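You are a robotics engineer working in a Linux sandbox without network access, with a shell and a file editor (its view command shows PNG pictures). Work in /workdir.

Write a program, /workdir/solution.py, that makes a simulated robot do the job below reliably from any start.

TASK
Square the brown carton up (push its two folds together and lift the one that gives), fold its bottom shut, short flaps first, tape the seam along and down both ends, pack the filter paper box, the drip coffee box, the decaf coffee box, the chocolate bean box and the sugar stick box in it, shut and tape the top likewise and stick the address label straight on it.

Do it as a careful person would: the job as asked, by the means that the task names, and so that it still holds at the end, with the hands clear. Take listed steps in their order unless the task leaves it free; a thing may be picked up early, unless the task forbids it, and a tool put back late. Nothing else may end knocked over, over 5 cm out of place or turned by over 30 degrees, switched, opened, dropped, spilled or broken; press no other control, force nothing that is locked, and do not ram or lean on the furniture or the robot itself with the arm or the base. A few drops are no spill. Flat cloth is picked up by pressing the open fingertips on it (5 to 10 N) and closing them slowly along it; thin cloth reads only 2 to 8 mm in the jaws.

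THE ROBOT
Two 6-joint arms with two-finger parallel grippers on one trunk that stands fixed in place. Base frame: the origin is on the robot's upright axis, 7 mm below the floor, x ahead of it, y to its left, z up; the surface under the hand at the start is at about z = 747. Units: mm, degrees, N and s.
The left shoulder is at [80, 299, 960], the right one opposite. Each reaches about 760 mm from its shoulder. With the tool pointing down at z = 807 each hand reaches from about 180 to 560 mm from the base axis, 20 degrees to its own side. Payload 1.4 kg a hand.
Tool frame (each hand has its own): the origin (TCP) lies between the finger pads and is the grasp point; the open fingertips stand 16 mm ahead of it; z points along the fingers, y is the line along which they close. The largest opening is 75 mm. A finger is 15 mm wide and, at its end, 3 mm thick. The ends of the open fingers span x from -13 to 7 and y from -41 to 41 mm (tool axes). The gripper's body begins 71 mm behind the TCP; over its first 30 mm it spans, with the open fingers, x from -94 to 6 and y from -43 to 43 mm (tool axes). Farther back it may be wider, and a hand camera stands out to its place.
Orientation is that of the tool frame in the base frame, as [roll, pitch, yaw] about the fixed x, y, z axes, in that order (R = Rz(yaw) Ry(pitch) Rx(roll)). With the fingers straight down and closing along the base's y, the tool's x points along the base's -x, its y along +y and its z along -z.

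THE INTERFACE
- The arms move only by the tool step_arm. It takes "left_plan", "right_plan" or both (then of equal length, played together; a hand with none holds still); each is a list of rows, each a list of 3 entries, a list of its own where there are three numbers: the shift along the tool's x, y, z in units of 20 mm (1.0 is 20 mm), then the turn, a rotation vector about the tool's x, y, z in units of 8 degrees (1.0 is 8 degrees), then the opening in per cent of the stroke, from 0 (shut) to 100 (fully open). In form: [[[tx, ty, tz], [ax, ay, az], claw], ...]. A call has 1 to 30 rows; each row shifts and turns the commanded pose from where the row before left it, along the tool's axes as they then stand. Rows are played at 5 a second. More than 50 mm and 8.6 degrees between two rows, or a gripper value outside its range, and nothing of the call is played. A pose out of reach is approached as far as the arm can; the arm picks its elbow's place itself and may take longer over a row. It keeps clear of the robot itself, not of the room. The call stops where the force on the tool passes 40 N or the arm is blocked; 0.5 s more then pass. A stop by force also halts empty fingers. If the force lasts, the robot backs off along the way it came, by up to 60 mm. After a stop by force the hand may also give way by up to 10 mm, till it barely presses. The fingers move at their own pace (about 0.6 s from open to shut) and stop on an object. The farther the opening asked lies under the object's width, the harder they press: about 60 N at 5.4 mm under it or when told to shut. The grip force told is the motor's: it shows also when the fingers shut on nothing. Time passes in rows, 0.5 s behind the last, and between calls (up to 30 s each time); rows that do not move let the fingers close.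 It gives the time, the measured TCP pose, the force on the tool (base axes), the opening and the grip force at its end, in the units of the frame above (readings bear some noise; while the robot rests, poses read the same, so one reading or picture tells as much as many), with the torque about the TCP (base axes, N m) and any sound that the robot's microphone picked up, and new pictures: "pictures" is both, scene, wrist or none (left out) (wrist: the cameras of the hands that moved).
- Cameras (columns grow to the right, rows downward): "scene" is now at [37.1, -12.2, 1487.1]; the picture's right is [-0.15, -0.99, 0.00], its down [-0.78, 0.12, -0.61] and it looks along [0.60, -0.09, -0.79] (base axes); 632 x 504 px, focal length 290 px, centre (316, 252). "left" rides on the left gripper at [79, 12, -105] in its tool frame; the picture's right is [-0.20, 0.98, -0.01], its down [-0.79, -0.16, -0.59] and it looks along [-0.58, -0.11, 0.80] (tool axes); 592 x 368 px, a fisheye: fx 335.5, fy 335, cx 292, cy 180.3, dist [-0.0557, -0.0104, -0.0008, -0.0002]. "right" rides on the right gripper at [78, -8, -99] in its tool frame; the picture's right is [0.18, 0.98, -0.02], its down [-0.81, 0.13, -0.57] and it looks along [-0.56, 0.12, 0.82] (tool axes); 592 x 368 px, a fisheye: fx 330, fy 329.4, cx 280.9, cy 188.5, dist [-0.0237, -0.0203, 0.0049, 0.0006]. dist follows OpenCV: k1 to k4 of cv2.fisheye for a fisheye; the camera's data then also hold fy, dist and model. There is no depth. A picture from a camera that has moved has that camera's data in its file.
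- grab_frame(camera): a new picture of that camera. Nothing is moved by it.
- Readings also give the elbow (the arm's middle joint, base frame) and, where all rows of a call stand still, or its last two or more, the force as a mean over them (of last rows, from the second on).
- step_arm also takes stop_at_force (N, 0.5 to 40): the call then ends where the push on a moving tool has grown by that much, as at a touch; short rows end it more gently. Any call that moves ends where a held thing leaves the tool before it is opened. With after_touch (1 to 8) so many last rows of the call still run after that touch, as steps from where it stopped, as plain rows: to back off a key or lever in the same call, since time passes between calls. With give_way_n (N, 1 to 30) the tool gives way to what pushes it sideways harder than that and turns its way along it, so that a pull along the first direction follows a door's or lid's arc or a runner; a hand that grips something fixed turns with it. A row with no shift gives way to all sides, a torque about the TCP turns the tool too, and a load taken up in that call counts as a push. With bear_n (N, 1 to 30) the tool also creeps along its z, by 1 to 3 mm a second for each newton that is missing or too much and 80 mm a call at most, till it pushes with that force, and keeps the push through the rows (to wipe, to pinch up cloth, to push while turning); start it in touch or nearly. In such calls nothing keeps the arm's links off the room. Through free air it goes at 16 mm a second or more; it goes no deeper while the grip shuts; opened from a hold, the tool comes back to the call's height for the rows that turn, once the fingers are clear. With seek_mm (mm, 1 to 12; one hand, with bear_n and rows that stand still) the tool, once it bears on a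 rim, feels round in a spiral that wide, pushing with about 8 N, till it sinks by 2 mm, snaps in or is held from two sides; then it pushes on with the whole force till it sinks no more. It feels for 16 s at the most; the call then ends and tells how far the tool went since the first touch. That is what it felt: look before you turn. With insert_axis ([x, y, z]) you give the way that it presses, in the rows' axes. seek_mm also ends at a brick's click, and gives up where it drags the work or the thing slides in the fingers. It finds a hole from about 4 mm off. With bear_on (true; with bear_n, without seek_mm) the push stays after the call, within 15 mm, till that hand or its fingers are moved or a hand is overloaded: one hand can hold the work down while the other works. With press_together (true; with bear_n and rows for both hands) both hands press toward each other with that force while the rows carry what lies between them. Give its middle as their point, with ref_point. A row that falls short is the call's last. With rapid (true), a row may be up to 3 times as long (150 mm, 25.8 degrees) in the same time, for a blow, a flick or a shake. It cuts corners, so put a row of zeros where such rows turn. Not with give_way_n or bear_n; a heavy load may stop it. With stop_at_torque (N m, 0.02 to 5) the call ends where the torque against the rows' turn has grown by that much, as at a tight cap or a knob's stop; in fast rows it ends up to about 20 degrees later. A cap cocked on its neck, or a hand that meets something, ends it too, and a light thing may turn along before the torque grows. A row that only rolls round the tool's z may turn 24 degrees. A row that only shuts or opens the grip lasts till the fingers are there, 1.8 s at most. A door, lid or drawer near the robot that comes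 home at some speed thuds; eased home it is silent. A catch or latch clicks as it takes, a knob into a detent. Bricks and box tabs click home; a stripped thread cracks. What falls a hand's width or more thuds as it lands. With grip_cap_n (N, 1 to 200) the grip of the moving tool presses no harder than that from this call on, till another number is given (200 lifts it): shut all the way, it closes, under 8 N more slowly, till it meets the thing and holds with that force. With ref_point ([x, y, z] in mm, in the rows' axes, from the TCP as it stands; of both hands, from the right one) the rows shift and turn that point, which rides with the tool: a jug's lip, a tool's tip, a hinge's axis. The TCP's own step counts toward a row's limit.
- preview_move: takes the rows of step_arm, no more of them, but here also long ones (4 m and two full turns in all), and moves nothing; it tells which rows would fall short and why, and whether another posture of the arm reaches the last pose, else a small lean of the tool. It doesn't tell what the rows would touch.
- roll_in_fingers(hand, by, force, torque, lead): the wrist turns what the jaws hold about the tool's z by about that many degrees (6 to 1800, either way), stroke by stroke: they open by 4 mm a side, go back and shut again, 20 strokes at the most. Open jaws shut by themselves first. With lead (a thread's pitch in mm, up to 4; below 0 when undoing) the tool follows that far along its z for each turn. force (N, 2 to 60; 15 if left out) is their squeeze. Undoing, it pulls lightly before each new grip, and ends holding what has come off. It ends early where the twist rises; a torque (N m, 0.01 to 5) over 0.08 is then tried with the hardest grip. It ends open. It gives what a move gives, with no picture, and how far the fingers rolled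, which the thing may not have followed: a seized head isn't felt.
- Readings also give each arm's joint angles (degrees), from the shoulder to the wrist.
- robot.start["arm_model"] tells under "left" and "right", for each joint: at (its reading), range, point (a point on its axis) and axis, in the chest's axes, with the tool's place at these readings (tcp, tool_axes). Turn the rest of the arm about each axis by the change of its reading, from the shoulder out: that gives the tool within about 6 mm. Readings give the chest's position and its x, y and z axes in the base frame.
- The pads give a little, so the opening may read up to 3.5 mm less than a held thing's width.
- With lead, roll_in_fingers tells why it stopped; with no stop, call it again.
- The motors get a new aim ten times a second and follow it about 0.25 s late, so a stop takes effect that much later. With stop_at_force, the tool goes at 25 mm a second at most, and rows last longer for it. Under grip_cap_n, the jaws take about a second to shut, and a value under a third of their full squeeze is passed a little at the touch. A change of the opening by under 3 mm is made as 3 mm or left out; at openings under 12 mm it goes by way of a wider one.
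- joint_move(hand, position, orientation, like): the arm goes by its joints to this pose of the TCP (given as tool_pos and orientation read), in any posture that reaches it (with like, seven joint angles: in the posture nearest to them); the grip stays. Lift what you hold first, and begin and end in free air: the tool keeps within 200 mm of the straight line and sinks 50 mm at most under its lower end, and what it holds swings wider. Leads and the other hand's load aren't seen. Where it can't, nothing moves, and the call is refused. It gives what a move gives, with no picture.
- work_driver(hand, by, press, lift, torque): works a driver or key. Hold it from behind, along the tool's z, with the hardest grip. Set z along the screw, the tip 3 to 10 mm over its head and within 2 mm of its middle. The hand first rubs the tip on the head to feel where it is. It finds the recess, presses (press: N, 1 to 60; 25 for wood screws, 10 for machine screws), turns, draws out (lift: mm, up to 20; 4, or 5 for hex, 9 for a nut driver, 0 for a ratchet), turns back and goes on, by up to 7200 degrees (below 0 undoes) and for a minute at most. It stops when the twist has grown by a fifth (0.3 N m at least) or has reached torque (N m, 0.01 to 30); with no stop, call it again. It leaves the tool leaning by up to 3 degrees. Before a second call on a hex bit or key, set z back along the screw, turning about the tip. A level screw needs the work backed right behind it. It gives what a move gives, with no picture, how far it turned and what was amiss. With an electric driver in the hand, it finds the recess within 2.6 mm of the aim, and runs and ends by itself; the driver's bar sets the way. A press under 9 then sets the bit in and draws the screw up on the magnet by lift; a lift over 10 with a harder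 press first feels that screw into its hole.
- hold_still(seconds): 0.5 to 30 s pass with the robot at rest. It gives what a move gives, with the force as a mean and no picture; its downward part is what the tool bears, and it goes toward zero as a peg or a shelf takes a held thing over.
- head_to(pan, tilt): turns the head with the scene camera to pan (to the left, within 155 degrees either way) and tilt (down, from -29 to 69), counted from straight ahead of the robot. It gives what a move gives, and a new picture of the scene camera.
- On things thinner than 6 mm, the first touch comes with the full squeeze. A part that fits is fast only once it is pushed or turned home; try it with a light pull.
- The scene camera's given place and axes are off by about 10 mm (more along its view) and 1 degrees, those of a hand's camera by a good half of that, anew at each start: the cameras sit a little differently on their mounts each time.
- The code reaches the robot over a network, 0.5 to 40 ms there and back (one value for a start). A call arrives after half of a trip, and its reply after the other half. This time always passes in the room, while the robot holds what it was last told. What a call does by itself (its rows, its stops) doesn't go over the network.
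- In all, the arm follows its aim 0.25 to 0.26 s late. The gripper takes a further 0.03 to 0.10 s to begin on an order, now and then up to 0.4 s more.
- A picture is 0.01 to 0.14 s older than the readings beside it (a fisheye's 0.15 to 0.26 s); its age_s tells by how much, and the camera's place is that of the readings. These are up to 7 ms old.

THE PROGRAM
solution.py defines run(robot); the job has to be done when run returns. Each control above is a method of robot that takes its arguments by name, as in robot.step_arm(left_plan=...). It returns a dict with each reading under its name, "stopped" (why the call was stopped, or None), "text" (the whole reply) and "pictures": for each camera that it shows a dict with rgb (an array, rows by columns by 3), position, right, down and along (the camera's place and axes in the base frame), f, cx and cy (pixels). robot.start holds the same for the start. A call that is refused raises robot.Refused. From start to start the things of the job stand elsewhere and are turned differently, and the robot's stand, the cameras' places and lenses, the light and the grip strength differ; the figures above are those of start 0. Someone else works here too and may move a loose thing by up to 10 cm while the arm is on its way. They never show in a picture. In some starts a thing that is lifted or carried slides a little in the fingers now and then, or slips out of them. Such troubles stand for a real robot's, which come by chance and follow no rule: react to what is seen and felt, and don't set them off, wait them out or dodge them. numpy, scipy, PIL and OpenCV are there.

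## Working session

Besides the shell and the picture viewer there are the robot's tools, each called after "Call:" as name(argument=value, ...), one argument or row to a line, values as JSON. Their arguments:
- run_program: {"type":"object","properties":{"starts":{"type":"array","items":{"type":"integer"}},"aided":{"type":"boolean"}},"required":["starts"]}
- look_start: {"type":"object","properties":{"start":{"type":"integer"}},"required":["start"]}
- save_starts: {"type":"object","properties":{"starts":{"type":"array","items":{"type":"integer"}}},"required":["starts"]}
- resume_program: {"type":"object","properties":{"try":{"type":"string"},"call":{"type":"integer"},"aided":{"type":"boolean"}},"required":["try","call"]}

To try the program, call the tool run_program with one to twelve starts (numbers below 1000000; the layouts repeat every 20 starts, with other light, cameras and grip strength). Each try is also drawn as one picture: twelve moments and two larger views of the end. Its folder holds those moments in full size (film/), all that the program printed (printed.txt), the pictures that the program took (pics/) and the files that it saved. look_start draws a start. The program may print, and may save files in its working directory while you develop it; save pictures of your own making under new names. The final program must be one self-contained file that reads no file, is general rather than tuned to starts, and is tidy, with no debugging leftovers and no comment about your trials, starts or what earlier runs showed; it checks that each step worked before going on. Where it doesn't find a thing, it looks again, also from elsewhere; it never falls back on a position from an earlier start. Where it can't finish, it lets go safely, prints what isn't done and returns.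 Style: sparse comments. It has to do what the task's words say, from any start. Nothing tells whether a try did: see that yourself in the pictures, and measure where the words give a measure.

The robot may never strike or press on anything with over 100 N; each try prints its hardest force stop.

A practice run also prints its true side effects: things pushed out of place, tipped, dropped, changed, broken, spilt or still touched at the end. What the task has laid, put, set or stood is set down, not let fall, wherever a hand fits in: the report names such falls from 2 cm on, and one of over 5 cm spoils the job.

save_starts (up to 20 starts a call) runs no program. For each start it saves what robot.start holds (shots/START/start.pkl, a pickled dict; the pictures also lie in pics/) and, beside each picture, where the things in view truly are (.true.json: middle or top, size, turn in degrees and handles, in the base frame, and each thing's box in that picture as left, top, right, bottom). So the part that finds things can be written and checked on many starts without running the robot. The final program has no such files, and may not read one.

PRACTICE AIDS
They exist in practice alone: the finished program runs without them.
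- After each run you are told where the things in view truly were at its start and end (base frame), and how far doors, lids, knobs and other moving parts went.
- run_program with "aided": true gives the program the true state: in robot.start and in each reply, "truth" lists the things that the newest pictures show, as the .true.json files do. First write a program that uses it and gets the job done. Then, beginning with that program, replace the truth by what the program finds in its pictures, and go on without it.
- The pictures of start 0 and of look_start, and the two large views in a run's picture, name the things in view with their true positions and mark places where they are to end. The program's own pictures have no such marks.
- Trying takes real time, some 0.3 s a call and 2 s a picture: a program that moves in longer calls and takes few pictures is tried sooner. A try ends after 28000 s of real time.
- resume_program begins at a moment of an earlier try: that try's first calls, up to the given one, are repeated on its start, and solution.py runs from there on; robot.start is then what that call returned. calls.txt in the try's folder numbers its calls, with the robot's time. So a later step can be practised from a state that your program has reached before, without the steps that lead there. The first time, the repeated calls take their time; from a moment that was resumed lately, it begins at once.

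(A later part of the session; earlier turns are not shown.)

```bash
cd /workdir && cat src/see.py && cat src/things.py
```

```text
# Hue, saturation and lightness ranges, in log chromaticity about the camera's white.
COLOURS = {"table": (95, 160, 0.14, 9, 0), "carton": (-82, -30, 0.12, 0.58, 0), "red": (-33, 24, 0.45, 9, 0),
           "roll": (-75, -30, 0.45, 9, 0), "label": (-180, 180, 0, 0.17, 1.45), "sheet": (-180, 180, 0, 0.2, 1.1),
           "filter paper box": (-180, 180, 0, 0.2, 1.15), "drip coffee box": (-73, -34, 0.55, 9, 0),
           "decaf coffee box": (163, 200, 0.33, 9, 0), "chocolate bean box": (0, 60, 0.2, 0.8, 0),
           "sugar stick box": (-105, -73, 0.45, 9, 0)}


def chroma(view):
    smooth = cv2.GaussianBlur(view.rgb.astype(np.float32), (0, 0), 0.7)
    logs = np.log(smooth + 8)
    return logs[..., 0] - logs[..., 1] + 1j * (logs[..., 2] - logs[..., 1]), smooth.mean(2)


def middling(tints):
    return np.median(tints.real) + 1j * np.median(tints.imag)


def white_balance(views):
    """A camera's tint on white things; the table's lightness, and its tint beside that white."""
    tint, light = (np.array(a) for a in zip(*map(chroma, views)))
    pale = (np.abs(tint - (0.06 - 0.12j)) < 0.22) & (light < 225)
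    white = middling(tint[pale & (light > np.percentile(light[pale], 96))])
    table = ((tint - white) * np.exp(-2.3j)).real > 0.15
    return white, np.median(light[table]), middling(tint[table]) - white


def coloured(view, name):
    if not hasattr(view, "tint"):
        tint, light = chroma(view)
        view.tint, view.light = tint - view.white[0], light / view.white[1]
    first, last, weakest, strongest, darkest = COLOURS[name]
    hue, strength = np.angle(view.tint, deg=True), np.abs(view.tint)
    return ((hue - first) % 360 <= last - first) & (strength >= weakest) & (strength < strongest) & (view.light > darkest)


def grown(mask, by):
    return cv2.dilate(mask.astype(np.uint8), np.ones((2 * by + 1,) * 2, np.uint8)) > 0


def blobs(mask, least):
    """The mask's patches, largest first, each as its outline."""
    outlines = cv2.findContours(mask.astype(np.uint8), cv2.RETR_EXTERNAL, cv2.CHAIN_APPROX_NONE)[0]
    return [c[:, 0] for c in sorted(outlines, key=cv2.contourArea, reverse=True) if cv2.contourArea(c) >= least]


def filled(view, outlines):
    return cv2.drawContours(np.zeros(view.rgb.shape[:2], np.uint8), list(outlines), -1, 1, -1) > 0


def hidden(cell, view, point=None, skip=()):
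    """The pixels that the robot covers, and known things that are nearer than the point."""
    eye = view.T[:3, 3]
    mask = view.cover([PLATE.corners()] * (view.camera == "scene"), 2).astype(np.uint8)
    for hand, (q, width) in view.hands.items():
        balls = arm_balls(hand, q, hand_balls(width), whole=True)
        for *centre, radius in balls[:32] if hand == view.camera else balls:
            if (centre - eye) @ view.T[:3, 2] > radius:
                at = view.project(centre + (radius + 5) * np.vstack([view.T[:3, :3].T, np.zeros(3)]))
                cv2.circle(mask, tuple(at[3].astype(int).tolist()), int(np.linalg.norm(at - at[3], axis=1).max() * 1.1) + 1, 1, -1)
    if point is not None:
        nearer = [b for b in cell.solids("table", "trunk", *skip).blocks if b.T[2, 3] + b.size.max() / 2 > point[2]
                  and np.linalg.norm(b.T[:3, 3] - eye) < np.linalg.norm(point - eye) and (b.T[:3, 3] - eye) @ view.T[:3, 2] > 30]
        mask |= view.cover([b.balls(60)[:, :3] for b in nearer])
    return mask > 0


def match(layers, start, span, samples=60):
    """Fit outlines to pictures. Each layer is a view, its pixels' weights, and the convex parts shape(v) to lay over them.
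    Gives the parameters v that cover the most weight, how well the first layer is filled, and that weight."""
    start, span = np.array(start, float), np.array(span, float)
    windows = []
    for view, weights, shape in layers:
        seen = view.project(np.vstack([p for step in np.vstack([np.diag(span), -np.diag(span)]) for p in shape(start + step)]))
        low, high = (np.clip(p, 0, weights.shape[::-1]).astype(int) for p in (seen.min(0) - 8, seen.max(0) + 8))
        if (high - low).min() < 4:
            return start, 0.0, 0.0
        zoom = 360 / (high - low).max()
        field = cv2.resize(weights[low[1]:high[1], low[0]:high[0]].astype(np.float32), None, fx=zoom, fy=zoom)
        windows.append((view, shape, low, zoom, field, cv2.GaussianBlur(field, (0, 0), max(2, 0.9 * zoom))))

    def drawn(v, view, shape, low, zoom, field, _):
        canvas, parts = np.zeros(field.shape, np.uint8), shape(v)
        points = 8 * ((view.project(np.vstack(parts)) - low + 0.5) * zoom - 0.5)
        for part in np.split(np.clip(points, -1e5, 1e5).astype(np.int32), np.cumsum([len(p) for p in parts])[:-1]):
            cv2.fillConvexPoly(canvas, cv2.convexHull(part), 1, shift=3)
        return canvas

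    def score(v):
        doubt, canvases = 0.002 * np.sum(((v - start) / span) ** 2), [drawn(v, *w) for w in windows]
        return sum((cv2.mean(w[5], c)[0] - doubt) * cv2.countNonZero(c) / w[3] ** 2 for w, c in zip(windows, canvases))

    v = search(score, start - span, start + span, samples=samples, seeds=[start])[1]
    for step in (1.0, -0.5):
        simplex = v + step * np.vstack([np.zeros(len(v)), np.diag(np.minimum(span, 3))])
        v = minimize(lambda u: -score(u), v, method="Nelder-Mead", options={"initial_simplex": simplex, "xatol": 0.1, "fatol": 9}).x
    covered = windows[0][4][drawn(v, *windows[0]) > 0]
    return v, covered.sum() / (np.maximum(np.abs(covered), 0.2).sum() + 1), score(v)


def weighed(mask, covered):
    return np.where(mask, 1.0, np.where(covered, 0.0, -1.0))


def on_table(cell, view, outline, height=0.0):
    return view.on_plane(outline, (0, 0, cell.table + height))


def footprint(points):
    """Middle, turn of the longer side, and sides of the smallest rectangle round the points."""
    (x, y), (a, b), turn = cv2.minAreaRect(points[:, :2].astype(np.float32))
    return vec(x, y, wrap(turn + 90 * (b > a), 180)), max(a, b), min(a, b)


def patches(cell, view, mask, height, sizes):
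    """The mask's patches over the table whose longer side lies within the sizes, with their footprints."""
    for outline in blobs(mask, 12):
        if view.rays(outline)[:, 2].max() < -0.1:
            middle, length, _ = footprint(on_table(cell, view, outline, height))
            if sizes[0] < length < sizes[1] and cell.inland(middle) > -60:
                yield outline, middle


def find_table(cell, view, points):
    over = points[(np.abs(points[:, :2] - (430, 50)) < (280, 380)).all(1) & (np.abs(points[:, 2] - 755) < 50), 2]
    cell.table = max(over, key=lambda z: np.sum(np.abs(over - z) < 2)) - 13
    cell.blocks["table"] = [Block(pose((600, 0, cell.table - 50)), (1400, 3000, 100))]
    top = opened(coloured(view, "table") & ~hidden(cell, view), 3) > 0
    top &= np.abs(view.tint / view.white[2] - 1) < 0.45
    outlines = blobs(opened(top, 3), 1500)
    if not outlines:
        raise Trouble("the table is not in sight")
    cell.edges = ConvexHull(on_table(cell, view, np.vstack(outlines))[:, :2]).equations


def find_sheet(cell, view):
    """The instruction sheet that stands on the table, to keep clear of it."""
    paper = opened(filled(view, blobs(coloured(view, "sheet") & ~hidden(cell, view), 1500)), 15)
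    for outline in blobs(paper, 1500):
        lower = outline[outline[:, 1] > outline[:, 1].max() - 70]
        hull = cv2.approxPolyDP(cv2.convexHull(on_table(cell, view, lower)[:, :2].astype(np.float32)), 20, True)[:, 0]
        sides = [(a, b) for a, b in zip(hull, np.roll(hull, 1, 0)) if abs(a[1] - b[1]) > 200 and cell.inland((a + b) / 2) > 0]
        if sides:
            a, b = min(sides, key=lambda ends: ends[0][0] + ends[1][0])
            turn = wrap(math.degrees(math.atan2(*(a - b)[::-1])) - 90, 180)
            v, quality, _ = match([(view, weighed(paper, False), lambda v: [sheet_block(spot(cell, *v)).corners()])],
                                  (*(a + b) / 2, turn), (40, 60, 12))
            note('sheet', v, round(quality, 2))
            if quality > 0.7:
                cell.blocks.setdefault("sheet", []).append(sheet_block(spot(cell, *v)))


def find_flat_in(cell, view):
    mask = opened(filled(view, blobs(opened(coloured(view, "carton"), 3) & (cell.inland(ground(cell, view)) > 0), 500)), 9)
    starts = [(*cell.flat[:2, 3], heading(cell.flat))] if cell.flat is not None else []
    for _, (x, y, turn) in patches(cell, view, mask, 8, (250, 520)):
        starts.append((*((x, y) + 75 * rz(wrap(turn - 90, 180))[:2, 1]), wrap(turn - 90, 180)))
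    for start in starts:
        weights = carton_weights(cell, view, vec(*start[:2], cell.table))
        v, quality, _ = match([(view, weights, lambda v: [flat_block(spot(cell, *v)).corners()])], start, (50, 50, 20))
        note('flat', v, round(quality, 2))
        if quality > 0.7:
            cell.card_light = np.median(view.light[view.cover([flat_block(spot(cell, *v)).corners()]) & (weights > 0)])
            return spot(cell, *v)


def ground(cell, view):
    rays = view.rays(np.dstack(np.indices(view.rgb.shape[:2])[::-1]))
    return view.T[:3, 3] + rays * ((cell.table - view.T[2, 3]) / np.minimum(rays[..., 2:], -0.01))


def carton_weights(cell, view, middle):
    """Brown counts for less where the room beyond the table, the tape roll or the orange box may be brown too."""
    brown = opened(coloured(view, "carton") | coloured(view, "roll"), 2) > 0
    alike = [b.corners() for n in ("gun", "sheet", "drip coffee box") for b in cell.blocks.get(n, [])]
    doubtful = (cell.inland(ground(cell, view)) < 0) | view.cover(alike, 1)
    weights = weighed(brown | filled(view, blobs(brown & ~doubtful, 500)), hidden(cell, view, middle, ["carton"]))
    return np.where((doubtful | hidden(cell, view)) & (weights > 0), 0.3, weights)


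def find_gun_in(cell, view, expected=None):
    mask = coloured(view, "red")
    found = [middle[:2] for _, middle in patches(cell, view, opened(mask, 2), 48, (55, 190))]
    starts = [] if expected is None else [(*expected[:2, 3], heading(expected))]
    for hub, handle in itertools.permutations(found, 2):
        if 100 < np.linalg.norm(hub - handle) < 155:
            turn = math.degrees(math.atan2(*(hub - handle)[::-1])) - 12
            starts.append((*(hub - rz(turn)[:2, :2] @ (32, 11)), turn))
    layer = view, weighed(mask, hidden(cell, view)), lambda v: gun_parts(raised(spot(cell, *v), 29), view)[:2]
    for start in starts:
        v, quality, _ = match([layer], start, (15, 15, 10), 10)
        note('gun', v, round(quality, 2))
        if quality > 0.7:
            return raised(spot(cell, *v), 29)


def find_label_in(cell, view):
    fits = []
    for outline, middle in patches(cell, view, opened(coloured(view, "label"), 2), FEEDER[2], (70, 135)):
        face = filled(view, [cv2.convexHull(outline)])
        if np.mean(view.light[grown(face, 7) & ~grown(face, 2)] < 0.75) > 0.25:
            fits.append(match([(view, weighed(face, hidden(cell, view)),
                                lambda v: [Block(raised(spot(cell, *v), FEEDER[2]), LABEL).corners()])], middle, (15, 15, 20), 10))
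    v, quality, _ = max(fits, key=lambda fit: fit[1], default=(None, 0, 0))
    note('label', v, round(quality, 2))
    return raised(spot(cell, *v), FEEDER[2]) if quality > 0.75 else None


def find_box_in(cell, view, name):
    white = name == "filter paper box"
    others = ["gun", "feeder", "sheet"] + [n for n in BOXES if white and n != name]
    mask = coloured(view, name) & ~view.cover([b.corners() for n in others for b in cell.blocks.get(n, [])], 1)
    mask = opened(cv2.morphologyEx((mask & ~hidden(cell, view)).astype(np.uint8), cv2.MORPH_CLOSE, np.ones((3, 3), np.uint8)), 3)
    fits = []
    for outline, middle in patches(cell, view, mask, 25, (35, 190)):
        patch = filled(view, [cv2.convexHull(outline)])
        lit = np.percentile(view.light[patch], 80)
        if lit < (1.3 if white else 0.6):
            continue
        top = filled(view, [cv2.convexHull(np.argwhere(patch & (view.light > 0.75 * lit))[:, ::-1].astype(np.int32))])
        covered = hidden(cell, view, vec(*middle[:2], cell.table + 20), [name])
        for order in ((0, 1, 2), (0, 2, 1), (1, 2, 0)):
            size = BOXES[name][list(order)]
            v, quality, weight = match([(view, weighed(top, covered), lambda v: [lying(cell, v, size).corners()[1::2]]),
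                                        (view, 0.5 * weighed(patch, covered | (view.light < 0.55 * lit)),
                                         lambda v: [lying(cell, v, size).corners()])], middle, (25, 25, 90), 30)
            quality *= np.mean(view.cover([lying(cell, v, size).corners()], 1)[patch])
            note('  ', order, round(quality, 2), round(weight / (top.sum() + 0.5 * patch.sum()), 2))
            if quality > 0.65:
                fits.append((weight / (top.sum() + 0.5 * patch.sum()) - 0.03 * (order[2] != 2), lying(cell, v, size)))
    quality, block = max(fits, key=lambda fit: fit[0], default=(0, None))
    note(name[:5], round(quality, 2), len(fits))
    return block


def lying(cell, v, size):
    return Block(raised(spot(cell, *v), size[2] / 2), size)


def fit_carton(cell, view, guess, reach):
    """The carton near its guessed place, with the lean of its walls and of its open flaps."""
    end = int(guess.turns > 1)
    loose = 0.01 + 25 * (guess.turns % 2) * (guess.flaps[end] < 85)

    def posed(v):
        carton = Carton(spot(cell, *v[:3]), guess.turns, guess.flaps, v[3])
        carton.flaps[end] = v[4:]
        return carton

    start = (*guess.place[:2, 3], heading(guess.place), 0, *guess.flaps[end])
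    span = (reach, reach, 8 + reach / 4, 0.01 + 25 * (guess.flaps[0, 0] < 45), *loose)
    weights = carton_weights(cell, view, guess.body[:3, 3] - 40 * UP)
    v, quality, weight = match([(view, weights, lambda v: posed(v).parts())], start, span, 2 * reach)
    outline = view.cover(posed(v).parts(), 2)
    spill = np.sum((weights == 1) & grown(outline, 12) & ~outline) / max(np.sum((weights != 0) & outline), 1)
    shading = np.mean((view.cover(posed(v).lid()) == (view.light > 0.75 * cell.card_light))[outline & (weights > 0)])
    note('  fit', guess.turns, v.round(), round(quality, 2), round(spill, 2), round(shading, 2))
    return quality - 2 * spill, shading, posed(v)


def find_carton_in(cell, view, rolls=(0,)):
    """Its outline is much the same however it is rolled; the lit top tells these apart."""
    known, fits = cell.carton, []
    for n in rolls:
        for reach in (25, 130) * (0 <= known.turns + n <= 3):
            quality, shading, carton = fit_carton(cell, view, known.at(known.place, n), reach)
            if quality > 0.6:
                fits.append((quality + shading - 0.15 * abs(n), carton))
            if quality > 0.82:
                break
    return max(fits, key=lambda fit: fit[0], default=(0, None))[1]


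def glances(cell):
    """Pictures to search in: as things stand, with the hands out of the way, then from elsewhere."""
    yield cell.look()
    cell.rest()
    for gaze in ((0, 56), (25, 48), (-25, 48)):
        yield cell.look(gaze=gaze)
    for hand in HANDS:
        if not cell.holding[hand]:
            for q in SURVEY[4], SURVEY[-1]:
                cell.travel(hand, chain(hand, vec(*q))[-1], STROKE, dwell=2)
                yield cell.look(hand)
            cell.rest(hand)


def look_for(cell, name, finder, *args):
    for view in glances(cell):
        found = finder(cell, view, *args)
        if found is not None:
            return found
    raise Trouble("the %s is nowhere to be seen" % name)


def check_unmoved(name, expected, found, within=12):
    if found is None or gap(expected, found)[0] > within or abs(wrap(heading(found) - heading(expected), 180)) > within:
        raise Trouble("the %s is not where it was" % name)


def set_carton(cell, carton):
    cell.carton, cell.blocks["carton"] = carton, [carton.block]


def see_carton(cell):
    set_carton(cell, look_for(cell, "carton", find_carton_in, (0,) if cell.packed else (0, -1, 1)))
    return cell.carton


def confirm_carton(cell):
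    """A last look, once the hands have arrived beside it."""
    if cell.carton is None:
        return check_unmoved("carton", cell.flat, find_flat_in(cell, cell.look()))
    found = find_carton_in(cell, cell.look())
    check_unmoved("carton", cell.carton.place, found and found.place)


def see_flat(cell):
    cell.flat = look_for(cell, "flat carton", find_flat_in)
    cell.blocks["carton"] = [flat_block(cell.flat)]
    return cell.flat


def see_gun(cell):
    G = look_for(cell, "tape gun", find_gun_in)
    cell.blocks["gun"] = gun_blocks(G)
    return G


def see_held_gun(cell, hand):
    """The gun's pose in this hand, seen edge on by the head and face on by the other hand."""
    expected, pivot = cell.at(hand) @ inv(cell.gun_grip), pose(cell.gun_grip[:3, 3])

    def posed(v):
        return expected @ pivot @ nudge(v) @ inv(pivot)

    def layers(view):
        red, covered = coloured(view, "red"), hidden(cell, view) & (np.abs(view.tint) < 0.2)
        return [(view, weighed(red, covered), lambda v: gun_parts(posed(v), view)[:2]),
                (view, weighed(red | coloured(view, "roll"), covered), lambda v: gun_parts(posed(v), view))]

    v, quality, _ = match(layers(cell.look(other(hand))) + layers(cell.look()), np.zeros(6), (20, 8, 5, 2, 2, 15))
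    note('  held', v.round(1), round(quality, 2))
    if quality < 0.5:
        raise Trouble("the tape gun is not seen in the %s hand" % hand)
    return posed(v)


def see_label(cell):
    cell.label = look_for(cell, "address label", find_label_in)
    cell.blocks["feeder"] = feeder_blocks(cell.label)
    return cell.label


def see_boxes(cell):
    missing = [n for n in BOXES if n not in cell.packed][::-1]
    cell.rest()
    for view in glances(cell):
        for name in missing[:]:
            block = find_box_in(cell, view, name)
            if block:
                cell.blocks[name] = [block]
                missing.remove(name)
        if not missing:
            return
    raise Trouble("the %s is nowhere to be seen" % missing[0])


def get_ready(cell):
    views = survey(cell)
    points = fit_calibration(cell, views)
    cell.white = {c: white_balance([v for v in views if v.camera == c]) for c in HANDS + ("scene",)}
    view = cell.look()
    find_table(cell, view, points)
    find_sheet(cell, view)


def find_things(cell):
    cell.gun_home = see_gun(cell)
    see_label(cell)
    see_flat(cell)
    see_boxes(cell)


LONG, WIDE, HIGH, FLAP, BOARD = 227.0, 157.0, 101.0, 76.0, 3.5


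class Carton:
    """The squared carton. place: on the table under its middle, y along it; turns: quarter rolls about y;
    flaps: how far the short and long ones are folded, at the bottom and at the top."""

    def __init__(self, place, turns=0, flaps=None, shear=0.0):
        self.place, self.turns, self.shear = place, turns, shear
        self.flaps = np.array([[90 * (turns > 1)] * 2, [0, 0]] if flaps is None else flaps, float)

    def at(self, place, turns=0):
        return Carton(place, self.turns + turns, self.flaps, self.shear)

    @property
    def ends(self):
        """How far it reaches along its own axis, at the bottom and at the top."""
        return vec(-1, 1) * (HIGH / 2 + np.maximum(FLAP * np.cos(np.radians(self.flaps.min(1))), BOARD))

    @property
    def body(self):
        height = (WIDE / 2, HIGH / 2 + FLAP, WIDE / 2, HIGH / 2 + 2)[self.turns]
        return self.place @ pose((0, 0, height), ry(90 * self.turns + 90))

    @property
    def rim(self):
        return pose(self.body[:3, 3] + (0, 0, HIGH / 2 + 1), self.place[:3, :3])

    @property
    def block(self):
        low, high = self.ends
        return Block(self.body @ pose((0, 0, (low + high) / 2)), (WIDE + 2, LONG + 6, high - low))

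    def hinge(self, bearing):
        """The frame of the flap's hinge that lies this way from the middle: x outward, z up."""
        reach, drop = ((WIDE - BOARD) / 2, 0) if bearing % 180 == 0 else ((LONG - BOARD) / 2, 4)
        return self.rim @ pose(rz(bearing) @ vec(reach, 0, -drop), rz(bearing))

    def shaft(self):
        """All that lies outside the open carton's walls and upright flaps."""
        return [Block(self.hinge(a) @ pose((150 - BOARD / 2, 0, FLAP - 100)), (300, 800, 200)) for a in (0, 90, 180, 270)]

    def parts(self):
        corners = Block(np.eye(4), (WIDE, LONG, HIGH)).corners()
        parts = [corners]
        for end, angles in zip((-1, 1), np.radians(self.flaps)):
            for axis, angle in zip((1, 0), angles):
                for s in (-1, 1):
                    edge = corners[(corners[:, 2] * end > 0) & (corners[:, axis] * s > 0)]
                    parts.append(np.vstack([edge, edge + FLAP * (end * math.cos(angle) * UP - s * math.sin(angle) * np.eye(3)[axis])]))
        skewed = self.body.copy()
        skewed[:3, 0] = skewed[:3, :3] @ rz(self.shear)[:, 0]
        return [apply(skewed, p) for p in parts]

    def lid(self):
        """The faces that look upward."""
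        parts, end = self.parts(), self.turns // 2
        if self.turns % 2:
            return parts[3 + 4 * end:5 + 4 * end] * int(self.flaps[end, 1] > 40)
        corners = np.vstack(parts)
        return [corners[corners[:, 2] > corners[:, 2].max() - 5]]


ROLLER, ROLLER_RADIUS = vec(140, -47, 0), 12.0
GUN_WEIGHT, GUN_MIDDLE = 4.6, vec(18, -3, -5)
GUN_BALLS = np.array([[x, -18, 0, 18] for x in range(-140, -20, 25)]
                     + [[31 + 35 * math.cos(a), 12 + 35 * math.sin(a), 0, 32] for a in np.arange(0, 6.28, 0.8)]
                     + [[110, -30, 0, 28], [140, -47, 15, 14], [140, -47, -15, 14]], float)


def gun_blocks(G):
    parts = ((-90, -18, -5), (135, 24, 40)), ((31, 8, 0), (112, 112, 58)), ((115, -35, 0), (80, 50, 58))
    return [Block(G @ pose(middle), size) for middle, size in parts]


BOXES = {"filter paper box": vec(100, 55, 28), "drip coffee box": vec(95, 52, 40), "decaf coffee box": vec(95, 52, 40),
         "chocolate bean box": vec(75, 48, 34), "sugar stick box": vec(85, 40, 30)}
LABEL, FEEDER = vec(100, 76, 0), vec(118, 120, 75)
RING = np.array([[math.cos(a), math.sin(a), 0] for a in np.linspace(0, 2 * math.pi, 24, endpoint=False)])


def gun_parts(G, view):
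    """The red handle, the red face of the hub that shows in this view, and the roll."""
    face = math.copysign(27, apply(inv(G), view.T[:3, 3])[2])
    roll = np.vstack([55 * RING + (32, 11, z) for z in (-25, 25)])
    return [Block(G @ pose((-88, -18, 0)), (129, 18.5, 27)).corners(), apply(G, 35.5 * RING + (32, 11, face)), apply(G, roll)]


def flat_block(flat):
    return Block(flat @ pose((0, -75, 5)), (253, 372, 10))


def sheet_block(foot):
    return Block(foot @ pose((0, 0, 0), ry(28)) @ pose((2, 0, 148)), (4, 420, 297))


def feeder_blocks(label):
    return [Block(label @ pose((33, 0, -FEEDER[2] / 2)), FEEDER), Block(label, LABEL + (0, 0, 4))]
```

```bash
cd /workdir && cat src/rig.py && cat src/plan.py && cat src/cam.py
```

```text
class Trouble(Exception):
    pass


def reading(reply, hand):
    R = Rotation.from_euler("xyz", reply[hand + "_orientation"], degrees=True).as_matrix()
    return FOOTING[hand] @ pose(reply[hand + "_tool_pos"], R)


def gap(A, B):
    return np.linalg.norm(B[:3, 3] - A[:3, 3]), np.linalg.norm(logr(A[:3, :3].T @ B[:3, :3]))


def nudge(a):
    return pose(a[:3], rotv(a[3:6]))


DOWN = axes((0, 0, -1), x=(-1, 0, 0))
STIFFNESS = np.radians([80.0, 80.0, 80.0, 10.0, 10.0, 10.0])
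FRICTION = vec(0.33, 0.85, 0.6, 0.55, 0.55, 0.6)
SAG = vec(0, 0.1, 0.02, 0.35, 0.4, 0.3)
BACKLASH = vec(0.17, 0.04, 0, 0.04, 0.07, 0.05)
STROKE = 75.0


def droop(hand, q):
    weight = vec(0, 0, -10)
    lever = chain(hand, q)[-1][:3, :3] @ vec(-0.035, 0, -0.1)
    return SAG * (jacobian(hand, q).T @ np.r_[weight, np.cross(lever, weight)])


class Arm:
    """One arm: its calibration, and what it was last told."""

    def __init__(self, hand, reply):
        self.hand = hand
        self.mount = inv(reading(reply, hand)) @ View(reply["pictures"][hand]).T
        self.sent = reading(reply, hand)
        self.q = solve_arm(hand, self.sent)[0]
        self.heading = np.zeros(6)
        self.trim = np.zeros(6)
        self.push = np.zeros(6)
        self.load = (0.0, np.zeros(3))
        self.width = min(STROKE, reply[hand + "_opening"])

    def true_pose(self, q):
        return chain(self.hand, q + ZERO[self.hand] + droop(self.hand, q) - BACKLASH * self.heading)[-1]

    @property
    def aim(self):
        return chain(self.hand, self.q + ZERO[self.hand] + droop(self.hand, self.q))[-1]

    def motor_angles(self, T):
        q, margin = solve_arm(self.hand, T)
        if margin < -0.5:
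            raise Trouble("the %s hand cannot reach %s" % (self.hand, T[:3, 3].round()))
        return q - ZERO[self.hand] - droop(self.hand, q)

    def strain(self, q, T, push):
        lift = self.load[0] * UP
        return jacobian(self.hand, q).T @ (push + np.r_[lift, np.cross(T[:3, :3] @ self.load[1] / 1000, lift)]) / STIFFNESS

    def strained(self, goal):
        q = solve_arm(self.hand, goal.T)[0]
        return q + self.strain(q, goal.T, goal.push)

    def rows(self, T, width, push):
        """Rows toward true pose T, led so as to beat the joints' friction and to push as asked."""
        q = self.motor_angles(T)
        self.heading = np.clip(self.heading + 5 * (q - self.q), -1, 1)
        self.trim *= np.exp(-np.abs(q - self.q) / 3)
        self.q, self.width, self.push = q, width, push
        lead = (FRICTION + BACKLASH) * self.heading + self.trim + self.strain(q, T, push)
        q = np.clip(q + lead, LIMITS[:, 0] + 0.3, LIMITS[:, 1] - 0.3)
        q[2] = max(q[2], FORE_BEND + 8)
        return chain(self.hand, q)[-1]


class Rig:
    def __init__(self, robot):
        self.robot = robot
        self.last = robot.start
        self.arms = {h: Arm(h, robot.start) for h in HANDS}
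        self.head, self.gaze = np.eye(4), None
        self.white = {}
        self.heard = []

    def call(self, name, **kw):
        reply = getattr(self.robot, name)(**kw)
        for line in reply["text"].splitlines():
            if line.startswith("heard: "):
                self.heard += line[7:].split(", ")
        if "left_tool_pos" in reply:
            self.last = reply
        return reply

    def joints(self, hand):
        return solve_arm(hand, reading(self.last, hand))[0]

    def at(self, hand):
        return self.arms[hand].true_pose(self.joints(hand))

    def aim(self, hand):
        return self.arms[hand].aim

    def opening(self, hand):
        return self.last[hand + "_opening"]

    def play(self, paths, **kw):
        """paths: for each hand a list of (true pose, opening in mm, wrench), all of one length."""
        goals = {h: [(self.arms[h].rows(*step), step[1]) for step in path] for h, path in paths.items()}
        marks = {h: [(self.arms[h].sent, None)] for h in paths}
        for i in range(len(next(iter(paths.values())))):
            spans = [gap(marks[h][-1][0], goals[h][i][0]) for h in paths]
            n = max(1, math.ceil(max(max(d / 49, a / 8.4) for d, a in spans)))
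            for h in paths:
                A, (B, width) = marks[h][-1][0], goals[h][i]
                marks[h] += [(blend(A, B, (k + 1) / n), width) for k in range(n)]
        total = len(next(iter(marks.values()))) - 1
        size = math.ceil(total / math.ceil(total / 30))
        for first in range(0, total, size):
            plans = {}
            for h in paths:
                part = marks[h][first:first + size + 1]
                steps = [(inv(A) @ B, width) for (A, _), (B, width) in zip(part, part[1:])]
                plans[h + "_plan"] = [[(D[:3, 3] / 20).tolist(), (logr(D[:3, :3]) / 8).tolist(),
                                       float(np.clip(100 * width / STROKE, 0, 100))] for D, width in steps]
                self.arms[h].sent = part[-1][0]
            try:
                reply = self.call("step_arm", **plans, **kw)
            except self.robot.Refused as refusal:
                reply = {"stopped": str(refusal)}
            if reply["stopped"] or "out of reach" in reply["text"]:
                for h in paths:
                    self.resync(h)
                raise Trouble(reply["stopped"] or "an arm fell short of its goal")

    def resync(self, hand):
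        arm = self.arms[hand]
        arm.sent, arm.q = reading(self.last, hand), self.joints(hand)
        arm.trim, arm.push = np.zeros(6), np.zeros(6)
        try:
            self.call("joint_move", hand=hand, position=list(self.last[hand + "_tool_pos"]),
                      orientation=list(self.last[hand + "_orientation"]), like=list(self.last[hand + "_joint angles"]))
        except self.robot.Refused as refusal:
            print("The %s arm keeps its last aim: %s" % (hand, refusal))

    def leg(self, hand, A, B, speed, joints):
        d, a = gap(A, B)
        n = max(1, math.ceil(max(5 * d / speed, a / min(7.5, max(2.5, speed / 12)))))
        if not joints:
            return n, lambda s: blend(A, B, s)
        qa, qb = solve_arm(hand, A)[0], solve_arm(hand, B)[0]
        return math.ceil(1.1 * n), lambda s: chain(hand, qa + s * (qb - qa))[-1]

    def move(self, goals, speed=150, joints=False, dwell=0, **kw):
        """goals: for each hand a list of Goal; the hands pass their goals together."""
        goals = {h: [g if isinstance(g, Goal) else Goal(g) for g in (G if isinstance(G, list) else [G])]
                 for h, G in goals.items()}
        now = {h: (self.aim(h), self.arms[h].width, self.arms[h].push) for h in goals}
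        paths = {h: [] for h in goals}
        for i in range(max(map(len, goals.values()))):
            stage = {h: G[min(i, len(G) - 1)] for h, G in goals.items()}
            pace = min([g.speed for g in stage.values() if g.speed] or [speed])
            for h, g in stage.items():
                self.arms[h].motor_angles(g.T)
            legs = {h: self.leg(h, now[h][0], g.T, pace, joints) for h, g in stage.items()}
            n = max([k for k, _ in legs.values()]
                    + [math.ceil(np.linalg.norm((g.push - now[h][2])[:3]) / 4) for h, g in stage.items()])
            for h, g in stage.items():
                _, width, push = now[h]
                width = width if g.width is None else g.width
                paths[h] += [(legs[h][1](s), width, push + s * (g.push - push)) for s in np.arange(1, n + 1) / n]
                now[h] = (g.T, width, g.push)
        for h, path in paths.items():
            path += path[-1:] * dwell
            for T, _, _ in path:
                if solve_arm(h, T)[1] < -0.5:
                    raise Trouble("the %s hand cannot pass %s" % (h, T[:3, 3].round()))
        return self.play(paths, **kw)

    def go(self, hand, T, width=None, push=None, **kw):
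        return self.move({hand: Goal(T, width, push)}, **kw)

    def grip(self, hand, width, **kw):
        arm = self.arms[hand]
        return self.play({hand: [(arm.aim, width, arm.push)] * (8 if kw else 4)}, **kw)

    def settle(self, *hands, within=1.2, tries=3):
        for _ in range(tries):
            off = [h for h in hands if gap(self.at(h), self.aim(h))[0] > within]
            if not off:
                break
            for h in off:
                arm = self.arms[h]
                error = arm.q + BACKLASH * arm.heading - self.joints(h)
                far = np.abs(error) > 0.1
                flip = far & (np.sign(error) * arm.heading < 0.9)
                arm.trim = np.clip(np.where(flip, 0, arm.trim + 0.8 * error * far), -2, 2)
                arm.heading = np.where(far, np.sign(error), arm.heading)
            self.play({h: [(self.aim(h), self.arms[h].width, self.arms[h].push)] for h in off})

    def look(self, camera="scene", gaze=(0, 56)):
        if camera == "scene" and gaze != self.gaze:
            self.call("head_to", pan=gaze[0], tilt=gaze[1])
            self.gaze = gaze
        view = View(self.call("grab_frame", camera=camera)["pictures"][camera])
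        view.camera, view.white = camera, self.white.get(camera)
        if camera == "scene":
            view.given = view.T
            view.T = view.T @ self.head
        else:
            view.q, view.heading = self.joints(camera), self.arms[camera].heading.copy()
            view.T = self.at(camera) @ self.arms[camera].mount
        view.hands = {h: (solve_arm(h, self.at(h))[0], self.opening(h)) for h in HANDS}
        return view


class Goal:
    """A true tool pose, an opening, and a force (base axes) to exert at a point (tool axes)."""

    def __init__(self, T, width=None, push=None, speed=None, at=(0, 0, 14)):
        self.T, self.width, self.speed = T, width, speed
        self.push = np.zeros(6) if push is None else np.r_[push, np.cross(T[:3, :3] @ at / 1000, push)]


NOTHING = np.zeros((0, 4))


class Block:
    def __init__(self, T, size):
        self.T, self.size = T, np.asarray(size, float)

    def corners(self):
        return apply(self.T, (np.indices((2, 2, 2)).reshape(3, 8).T - 0.5) * self.size)

    def balls(self, step=35):
        grid = np.meshgrid(*[np.linspace(-s / 2, s / 2, 2 + int(s / step)) for s in self.size])
        return np.c_[apply(self.T, np.reshape(grid, (3, -1)).T), np.zeros(grid[0].size)]


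class Solids:
    """Blocks and balls to keep clear of."""

    def __init__(self, blocks, balls=NOTHING):
        self.blocks, self.balls = list(blocks), balls
        self.axes = np.hstack([np.zeros((3, 0))] + [b.T[:3, :3] for b in blocks])
        self.middle = np.ravel([b.T[:3, 3] @ b.T[:3, :3] for b in blocks])
        self.half = np.ravel([b.size / 2 for b in blocks])

    def gaps(self, balls):
        near = np.full(len(balls), 1e3)
        if self.blocks:
            d = (np.abs(balls[:, :3] @ self.axes - self.middle) - self.half).reshape(len(balls), -1, 3)
            near = (np.sqrt((np.maximum(d, 0) ** 2).sum(2)) + np.minimum(d.max(2), 0)).min(1)
        if len(self.balls):
            near = np.minimum(near, (cdist(balls[:, :3], self.balls[:, :3]) - self.balls[:, 3]).min(1))
        return near - balls[:, 3]

    def room(self, balls):
        return self.gaps(balls).min()


FINGER = np.array([[5, -14, 2], [-2, -14, 2], [5, -5, 2.5], [-9, -5, 2.5], [4, 5, 3], [-19, 5, 3], [3, 20, 4],
                   [-14, 20, 4], [-32, 20, 4], [0, 38, 7], [-25, 38, 7], [-50, 40, 7], [-6, 58, 13], [-30, 58, 13],
                   [-58, 58, 13], [-85, 61, 12]], float)
PALM = np.array([[x, y, -79, 11] for x in (-4, -44, -84) for y in (-33, 0, 33)]
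                + [[-44, 0, -z, 31] for z in (105, 135, 166)]
                + [[-83, 0, -100, 14], [15, 0, -122, 9], [50, 0, -122, 9], [87, 0, -114, 24]], float)
PLATE = Block(pose((-60, 0, 880)), (420, 820, 24))
TRUNK = [Block(PLATE.T, PLATE.size + (38, 28, 36)), Block(pose((-20, 0, 1200)), (80, 80, 700))]


def moved(T, balls):
    return np.column_stack([apply(T, balls[:, :3]), balls[:, 3]])


def hand_balls(width):
    """Balls that fill a hand, from the fingertips back."""
    x, h, r = np.repeat(FINGER, 2, axis=0).T
    return np.vstack([np.c_[x, np.resize([1, -1], len(x)) * (width / 2 + r), -h, r], PALM])


def arm_balls(hand, q, tool_balls, whole=False):
    shoulder, elbow, wrist, knuckle, T = chain(hand, q)
    plane = rz(-side(hand) * q[0])
    motor = knuckle + 0.15 * (wrist - knuckle) - np.outer((52, 76), plane @ ry(q[1] + q[2] + q[3])[:, 0])
    fore = wrist + np.outer((0, 0.2, 0.4, 0.6, 0.8), elbow - 60 * plane @ ry(q[1] + q[2])[:, 0] - wrist)
    upper = elbow + np.outer((0, 0.25, 0.5, 0.72, 0.94, 1.15), shoulder - elbow)
    links = np.column_stack([np.vstack([motor, fore, upper]), (34, 34, 38, 35, 35, 44, 48, 50, 44, 44, 46, 46, 46)])
    return np.vstack([moved(T, tool_balls), links if whole else links[:-3]])


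def ease(hand, T, tool_balls, solids):
    """How far (mm) a pose is from the joints' limits, from the solids and from the arm's own root."""
    q, margin = solve_arm(hand, T)
    if margin < 0:
        return margin - 100
    balls = arm_balls(hand, q, tool_balls, whole=True)
    return min(3 * margin, solids.room(balls[:-3]), Solids([], balls[-6:]).room(balls[:len(tool_balls)]))


def search(score, low, high, enough=np.inf, samples=300, seeds=()):
    """The best score within the bounds, and where: random samples, then hill climbing from the best."""
    dice = np.random.default_rng(0)
    low, high = np.array(low, float), np.array(high, float)
    starts = [np.array(s, float) for s in seeds] + list(dice.uniform(low, high, (samples, len(low))))
    found = []
    for best, v in sorted(((score(v), v) for v in starts), key=lambda o: -o[0])[:4]:
        for step in 0.15 * np.geomspace(1, 0.05, 40 * len(low)):
            if best >= enough:
                return best, v
            u = np.clip(v + dice.normal(0, step * (high - low)) * (dice.random(len(low)) < 0.6), low, high)
            value = score(u)
            if value > best:
                best, v = value, u
        found.append((best, v))
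    return max(found, key=lambda o: o[0])


def best_of(options, score, enough):
    """The first option that scores enough, else the best one."""
    tried = []
    for option in options:
        tried.append((score(option), option))
        if tried[-1][0] >= enough:
            break
    return max(tried, key=lambda o: o[0])[1]


def route(hand, a, b, tool_balls, solids, margin=25):
    """Joint-space way from a to b that keeps clear; near its ends it may be as tight as they are."""
    ends = [(chain(hand, q)[-1], solids.room(arm_balls(hand, q, tool_balls)) - 2) for q in (a, b)]
    weights = vec(1.3, 1.3, 1, 0.8, 0.7, 0.6)

    def free(p, q):
        n = 2 + int(np.abs((q - p) * weights).max() / 2.5)
        for s in sorted(np.linspace(0, 1, n), key=lambda s: abs(s - 0.5)):
            T = chain(hand, p + s * (q - p))[-1]
            need = min([margin] + [c + 0.15 * np.dot(gap(T, E), (1, 2)) for E, c in ends])
            balls = arm_balls(hand, p + s * (q - p), tool_balls, whole=True)
            if solids.room(balls[:-3]) < need or Solids([], balls[-6:]).room(balls[:len(tool_balls)]) < 0:
                return False
        return True

    if free(a, b):
        return [b]
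    dice = np.random.default_rng(0)
    low, high = np.maximum(LIMITS[:, 0], (-70, -45, 30, -80, 0, -118)) + 4, LIMITS[:, 1] - 4
    trees = [[[a]], [[b]]]
    for attempt in range(900):
        near, far = trees[attempt % 2], trees[1 - attempt % 2]
        stem = near[dice.integers(len(near)) if attempt > 20 else 0]
        q = stem[-1] + dice.choice((0.3, 1, 1)) * (dice.uniform(0, 0.5) * (far[0][0] - stem[-1])
                                                   + dice.normal((0, -6, -4, 0, 0, 0), 12))
        if dice.random() < 0.35:
            q = solve_arm(hand, raised(chain(hand, stem[-1])[-1] @ nudge(dice.normal(0, 6, 6)), dice.uniform(10, 150)))[0]
        q = np.clip(q, low, high)
        if not free(stem[-1], q):
            continue
        near.append(stem + [q])
        for twig in sorted(far, key=lambda t: np.linalg.norm((t[-1] - q) * weights))[:2]:
            if free(q, twig[-1]):
                way = (near[-1] + twig[::-1])[::-1 if attempt % 2 else 1]
                short, i = [], 0
                while i < len(way) - 1:
                    i = next(j for j in range(len(way) - 1, i, -1) if j == i + 1 or free(way[i], way[j]))
                    short.append(way[i])
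                return short
    if margin > 5:
        return route(hand, a, b, tool_balls, solids, margin / 2.3)
    raise Trouble("the %s arm finds no free way" % hand)


def tip(p, R):
    """The tool pose that has the fingertips at p."""
    return pose(p, R) @ pose((0, 0, -16))


def raised(T, z):
    return pose((0, 0, z)) @ T


def slant(bearing, tilt, spin):
    """Tool axes: fingers down, the camera turned by spin from the robot's side, then tipped toward a bearing."""
    return rz(bearing) @ ry(-tilt) @ rz(spin - bearing) @ DOWN


def heading(T):
    return math.degrees(math.atan2(T[1, 0], T[0, 0]))


class Cell(Rig):
    """The robot among the things that it knows of."""

    def __init__(self, robot):
        super().__init__(robot)
        self.table, self.edges = None, None
        self.blocks = {"trunk": TRUNK}
        self.held = {h: NOTHING for h in HANDS}
        self.holding = {h: None for h in HANDS}
        self.flat = self.carton = self.card_light = self.gun_home = self.gun_grip = self.label = self.taken_at = None
        self.packed, self.label_style, self.label_laid = [], None, False

    def solids(self, *skip, beside=None):
        blocks = [b for name, group in self.blocks.items() if name not in skip for b in group]
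        if beside is None:
            return Solids(blocks)
        h = other(beside)
        balls = arm_balls(h, solve_arm(h, self.at(h))[0], self.tool_balls(h), whole=True)
        return Solids(blocks, balls + (0, 0, 0, 12))

    def inland(self, points):
        """How far these points lie inside the table's edges."""
        return -(points[..., :2] @ self.edges[:, :2].T + self.edges[:, 2]).max(-1)

    def tool_balls(self, hand, width=0):
        return np.vstack([hand_balls(max(self.opening(hand), width)), self.held[hand]])

    def hold(self, hand, name=None, balls=NOTHING, weight=0.0, middle=(0, 0, 0)):
        self.holding[hand], self.held[hand], self.arms[hand].load = name, balls, (weight, np.array(middle, float))

    def travel(self, hand, T, width=None, speed=200, **kw):
        self.arms[hand].motor_angles(T)
        way = route(hand, solve_arm(hand, self.aim(hand))[0], solve_arm(hand, T)[0], self.tool_balls(hand, width or 0),
                    self.solids(beside=hand))
        return self.move({hand: [Goal(chain(hand, q)[-1], width) for q in way]}, joints=True, speed=speed, **kw)

    def rest(self, *hands):
        for h in hands or HANDS:
            T = chain(h, vec(*PARK))[-1]
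            if not self.holding[h] and gap(T, self.aim(h))[0] > 15:
                self.travel(h, T)


class View:
    def __init__(self, pic):
        self.rgb = np.ascontiguousarray(pic["rgb"])
        M = np.column_stack([pic["right"], pic["down"], pic["along"]]).astype(float)
        u, _, vt = np.linalg.svd(M)
        self.T = pose(pic["position"], u @ vt)
        self.f = vec(pic["f"], pic.get("fy", pic["f"]))
        self.c = vec(pic["cx"], pic["cy"]) - 0.5
        self.k = np.array(pic["dist"], float) if "dist" in pic else None

    def bent(self, t):
        k, s = self.k, t * t
        return t * (1 + s * (k[0] + s * (k[1] + s * (k[2] + s * k[3]))))

    def project(self, P):
        Q = apply(inv(self.T), P)
        if self.k is None:
            return Q[..., :2] / np.maximum(Q[..., 2:], 1e-3) * self.f + self.c
        r = np.maximum(np.linalg.norm(Q[..., :2], axis=-1, keepdims=True), 1e-9)
        return Q[..., :2] / r * self.bent(np.minimum(np.arctan2(r, Q[..., 2:]), 1.35)) * self.f + self.c

    def rays(self, px):
        u = (np.asarray(px, float) - self.c) / self.f
        r = np.maximum(np.linalg.norm(u, axis=-1, keepdims=True), 1e-9)
        if self.k is None:
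            t = np.arctan(r)
        else:
            table = np.linspace(0, 1.35, 400)
            t = np.interp(r, np.maximum.accumulate(self.bent(table)), table)
        return np.concatenate([u / r * np.sin(t), np.cos(t)], -1) @ self.T[:3, :3].T

    def on_plane(self, px, point, normal=UP):
        d, o = self.rays(px), self.T[:3, 3]
        return o + d * (np.dot(np.asarray(point, float) - o, normal) / (d @ normal))[..., None]

    def sample(self, P, image=None):
        uv = self.project(P).astype(np.float32)
        return cv2.remap(self.rgb if image is None else image, uv[..., 0], uv[..., 1], cv2.INTER_LINEAR)

    def cover(self, parts, grow=0):
        """The pixels that these convex parts cover."""
        mask = np.zeros(self.rgb.shape[:2], np.uint8)
        for part in parts:
            cv2.fillConvexPoly(mask, cv2.convexHull(np.clip(8 * self.project(part), -1e5, 1e5).astype(np.int32)), 1, shift=3)
        return cv2.dilate(mask, np.ones((2 * grow + 1,) * 2, np.uint8)) > 0


def opened(mask, size):
    return cv2.morphologyEx(mask.astype(np.uint8), cv2.MORPH_OPEN, np.ones((size, size), np.uint8))
```

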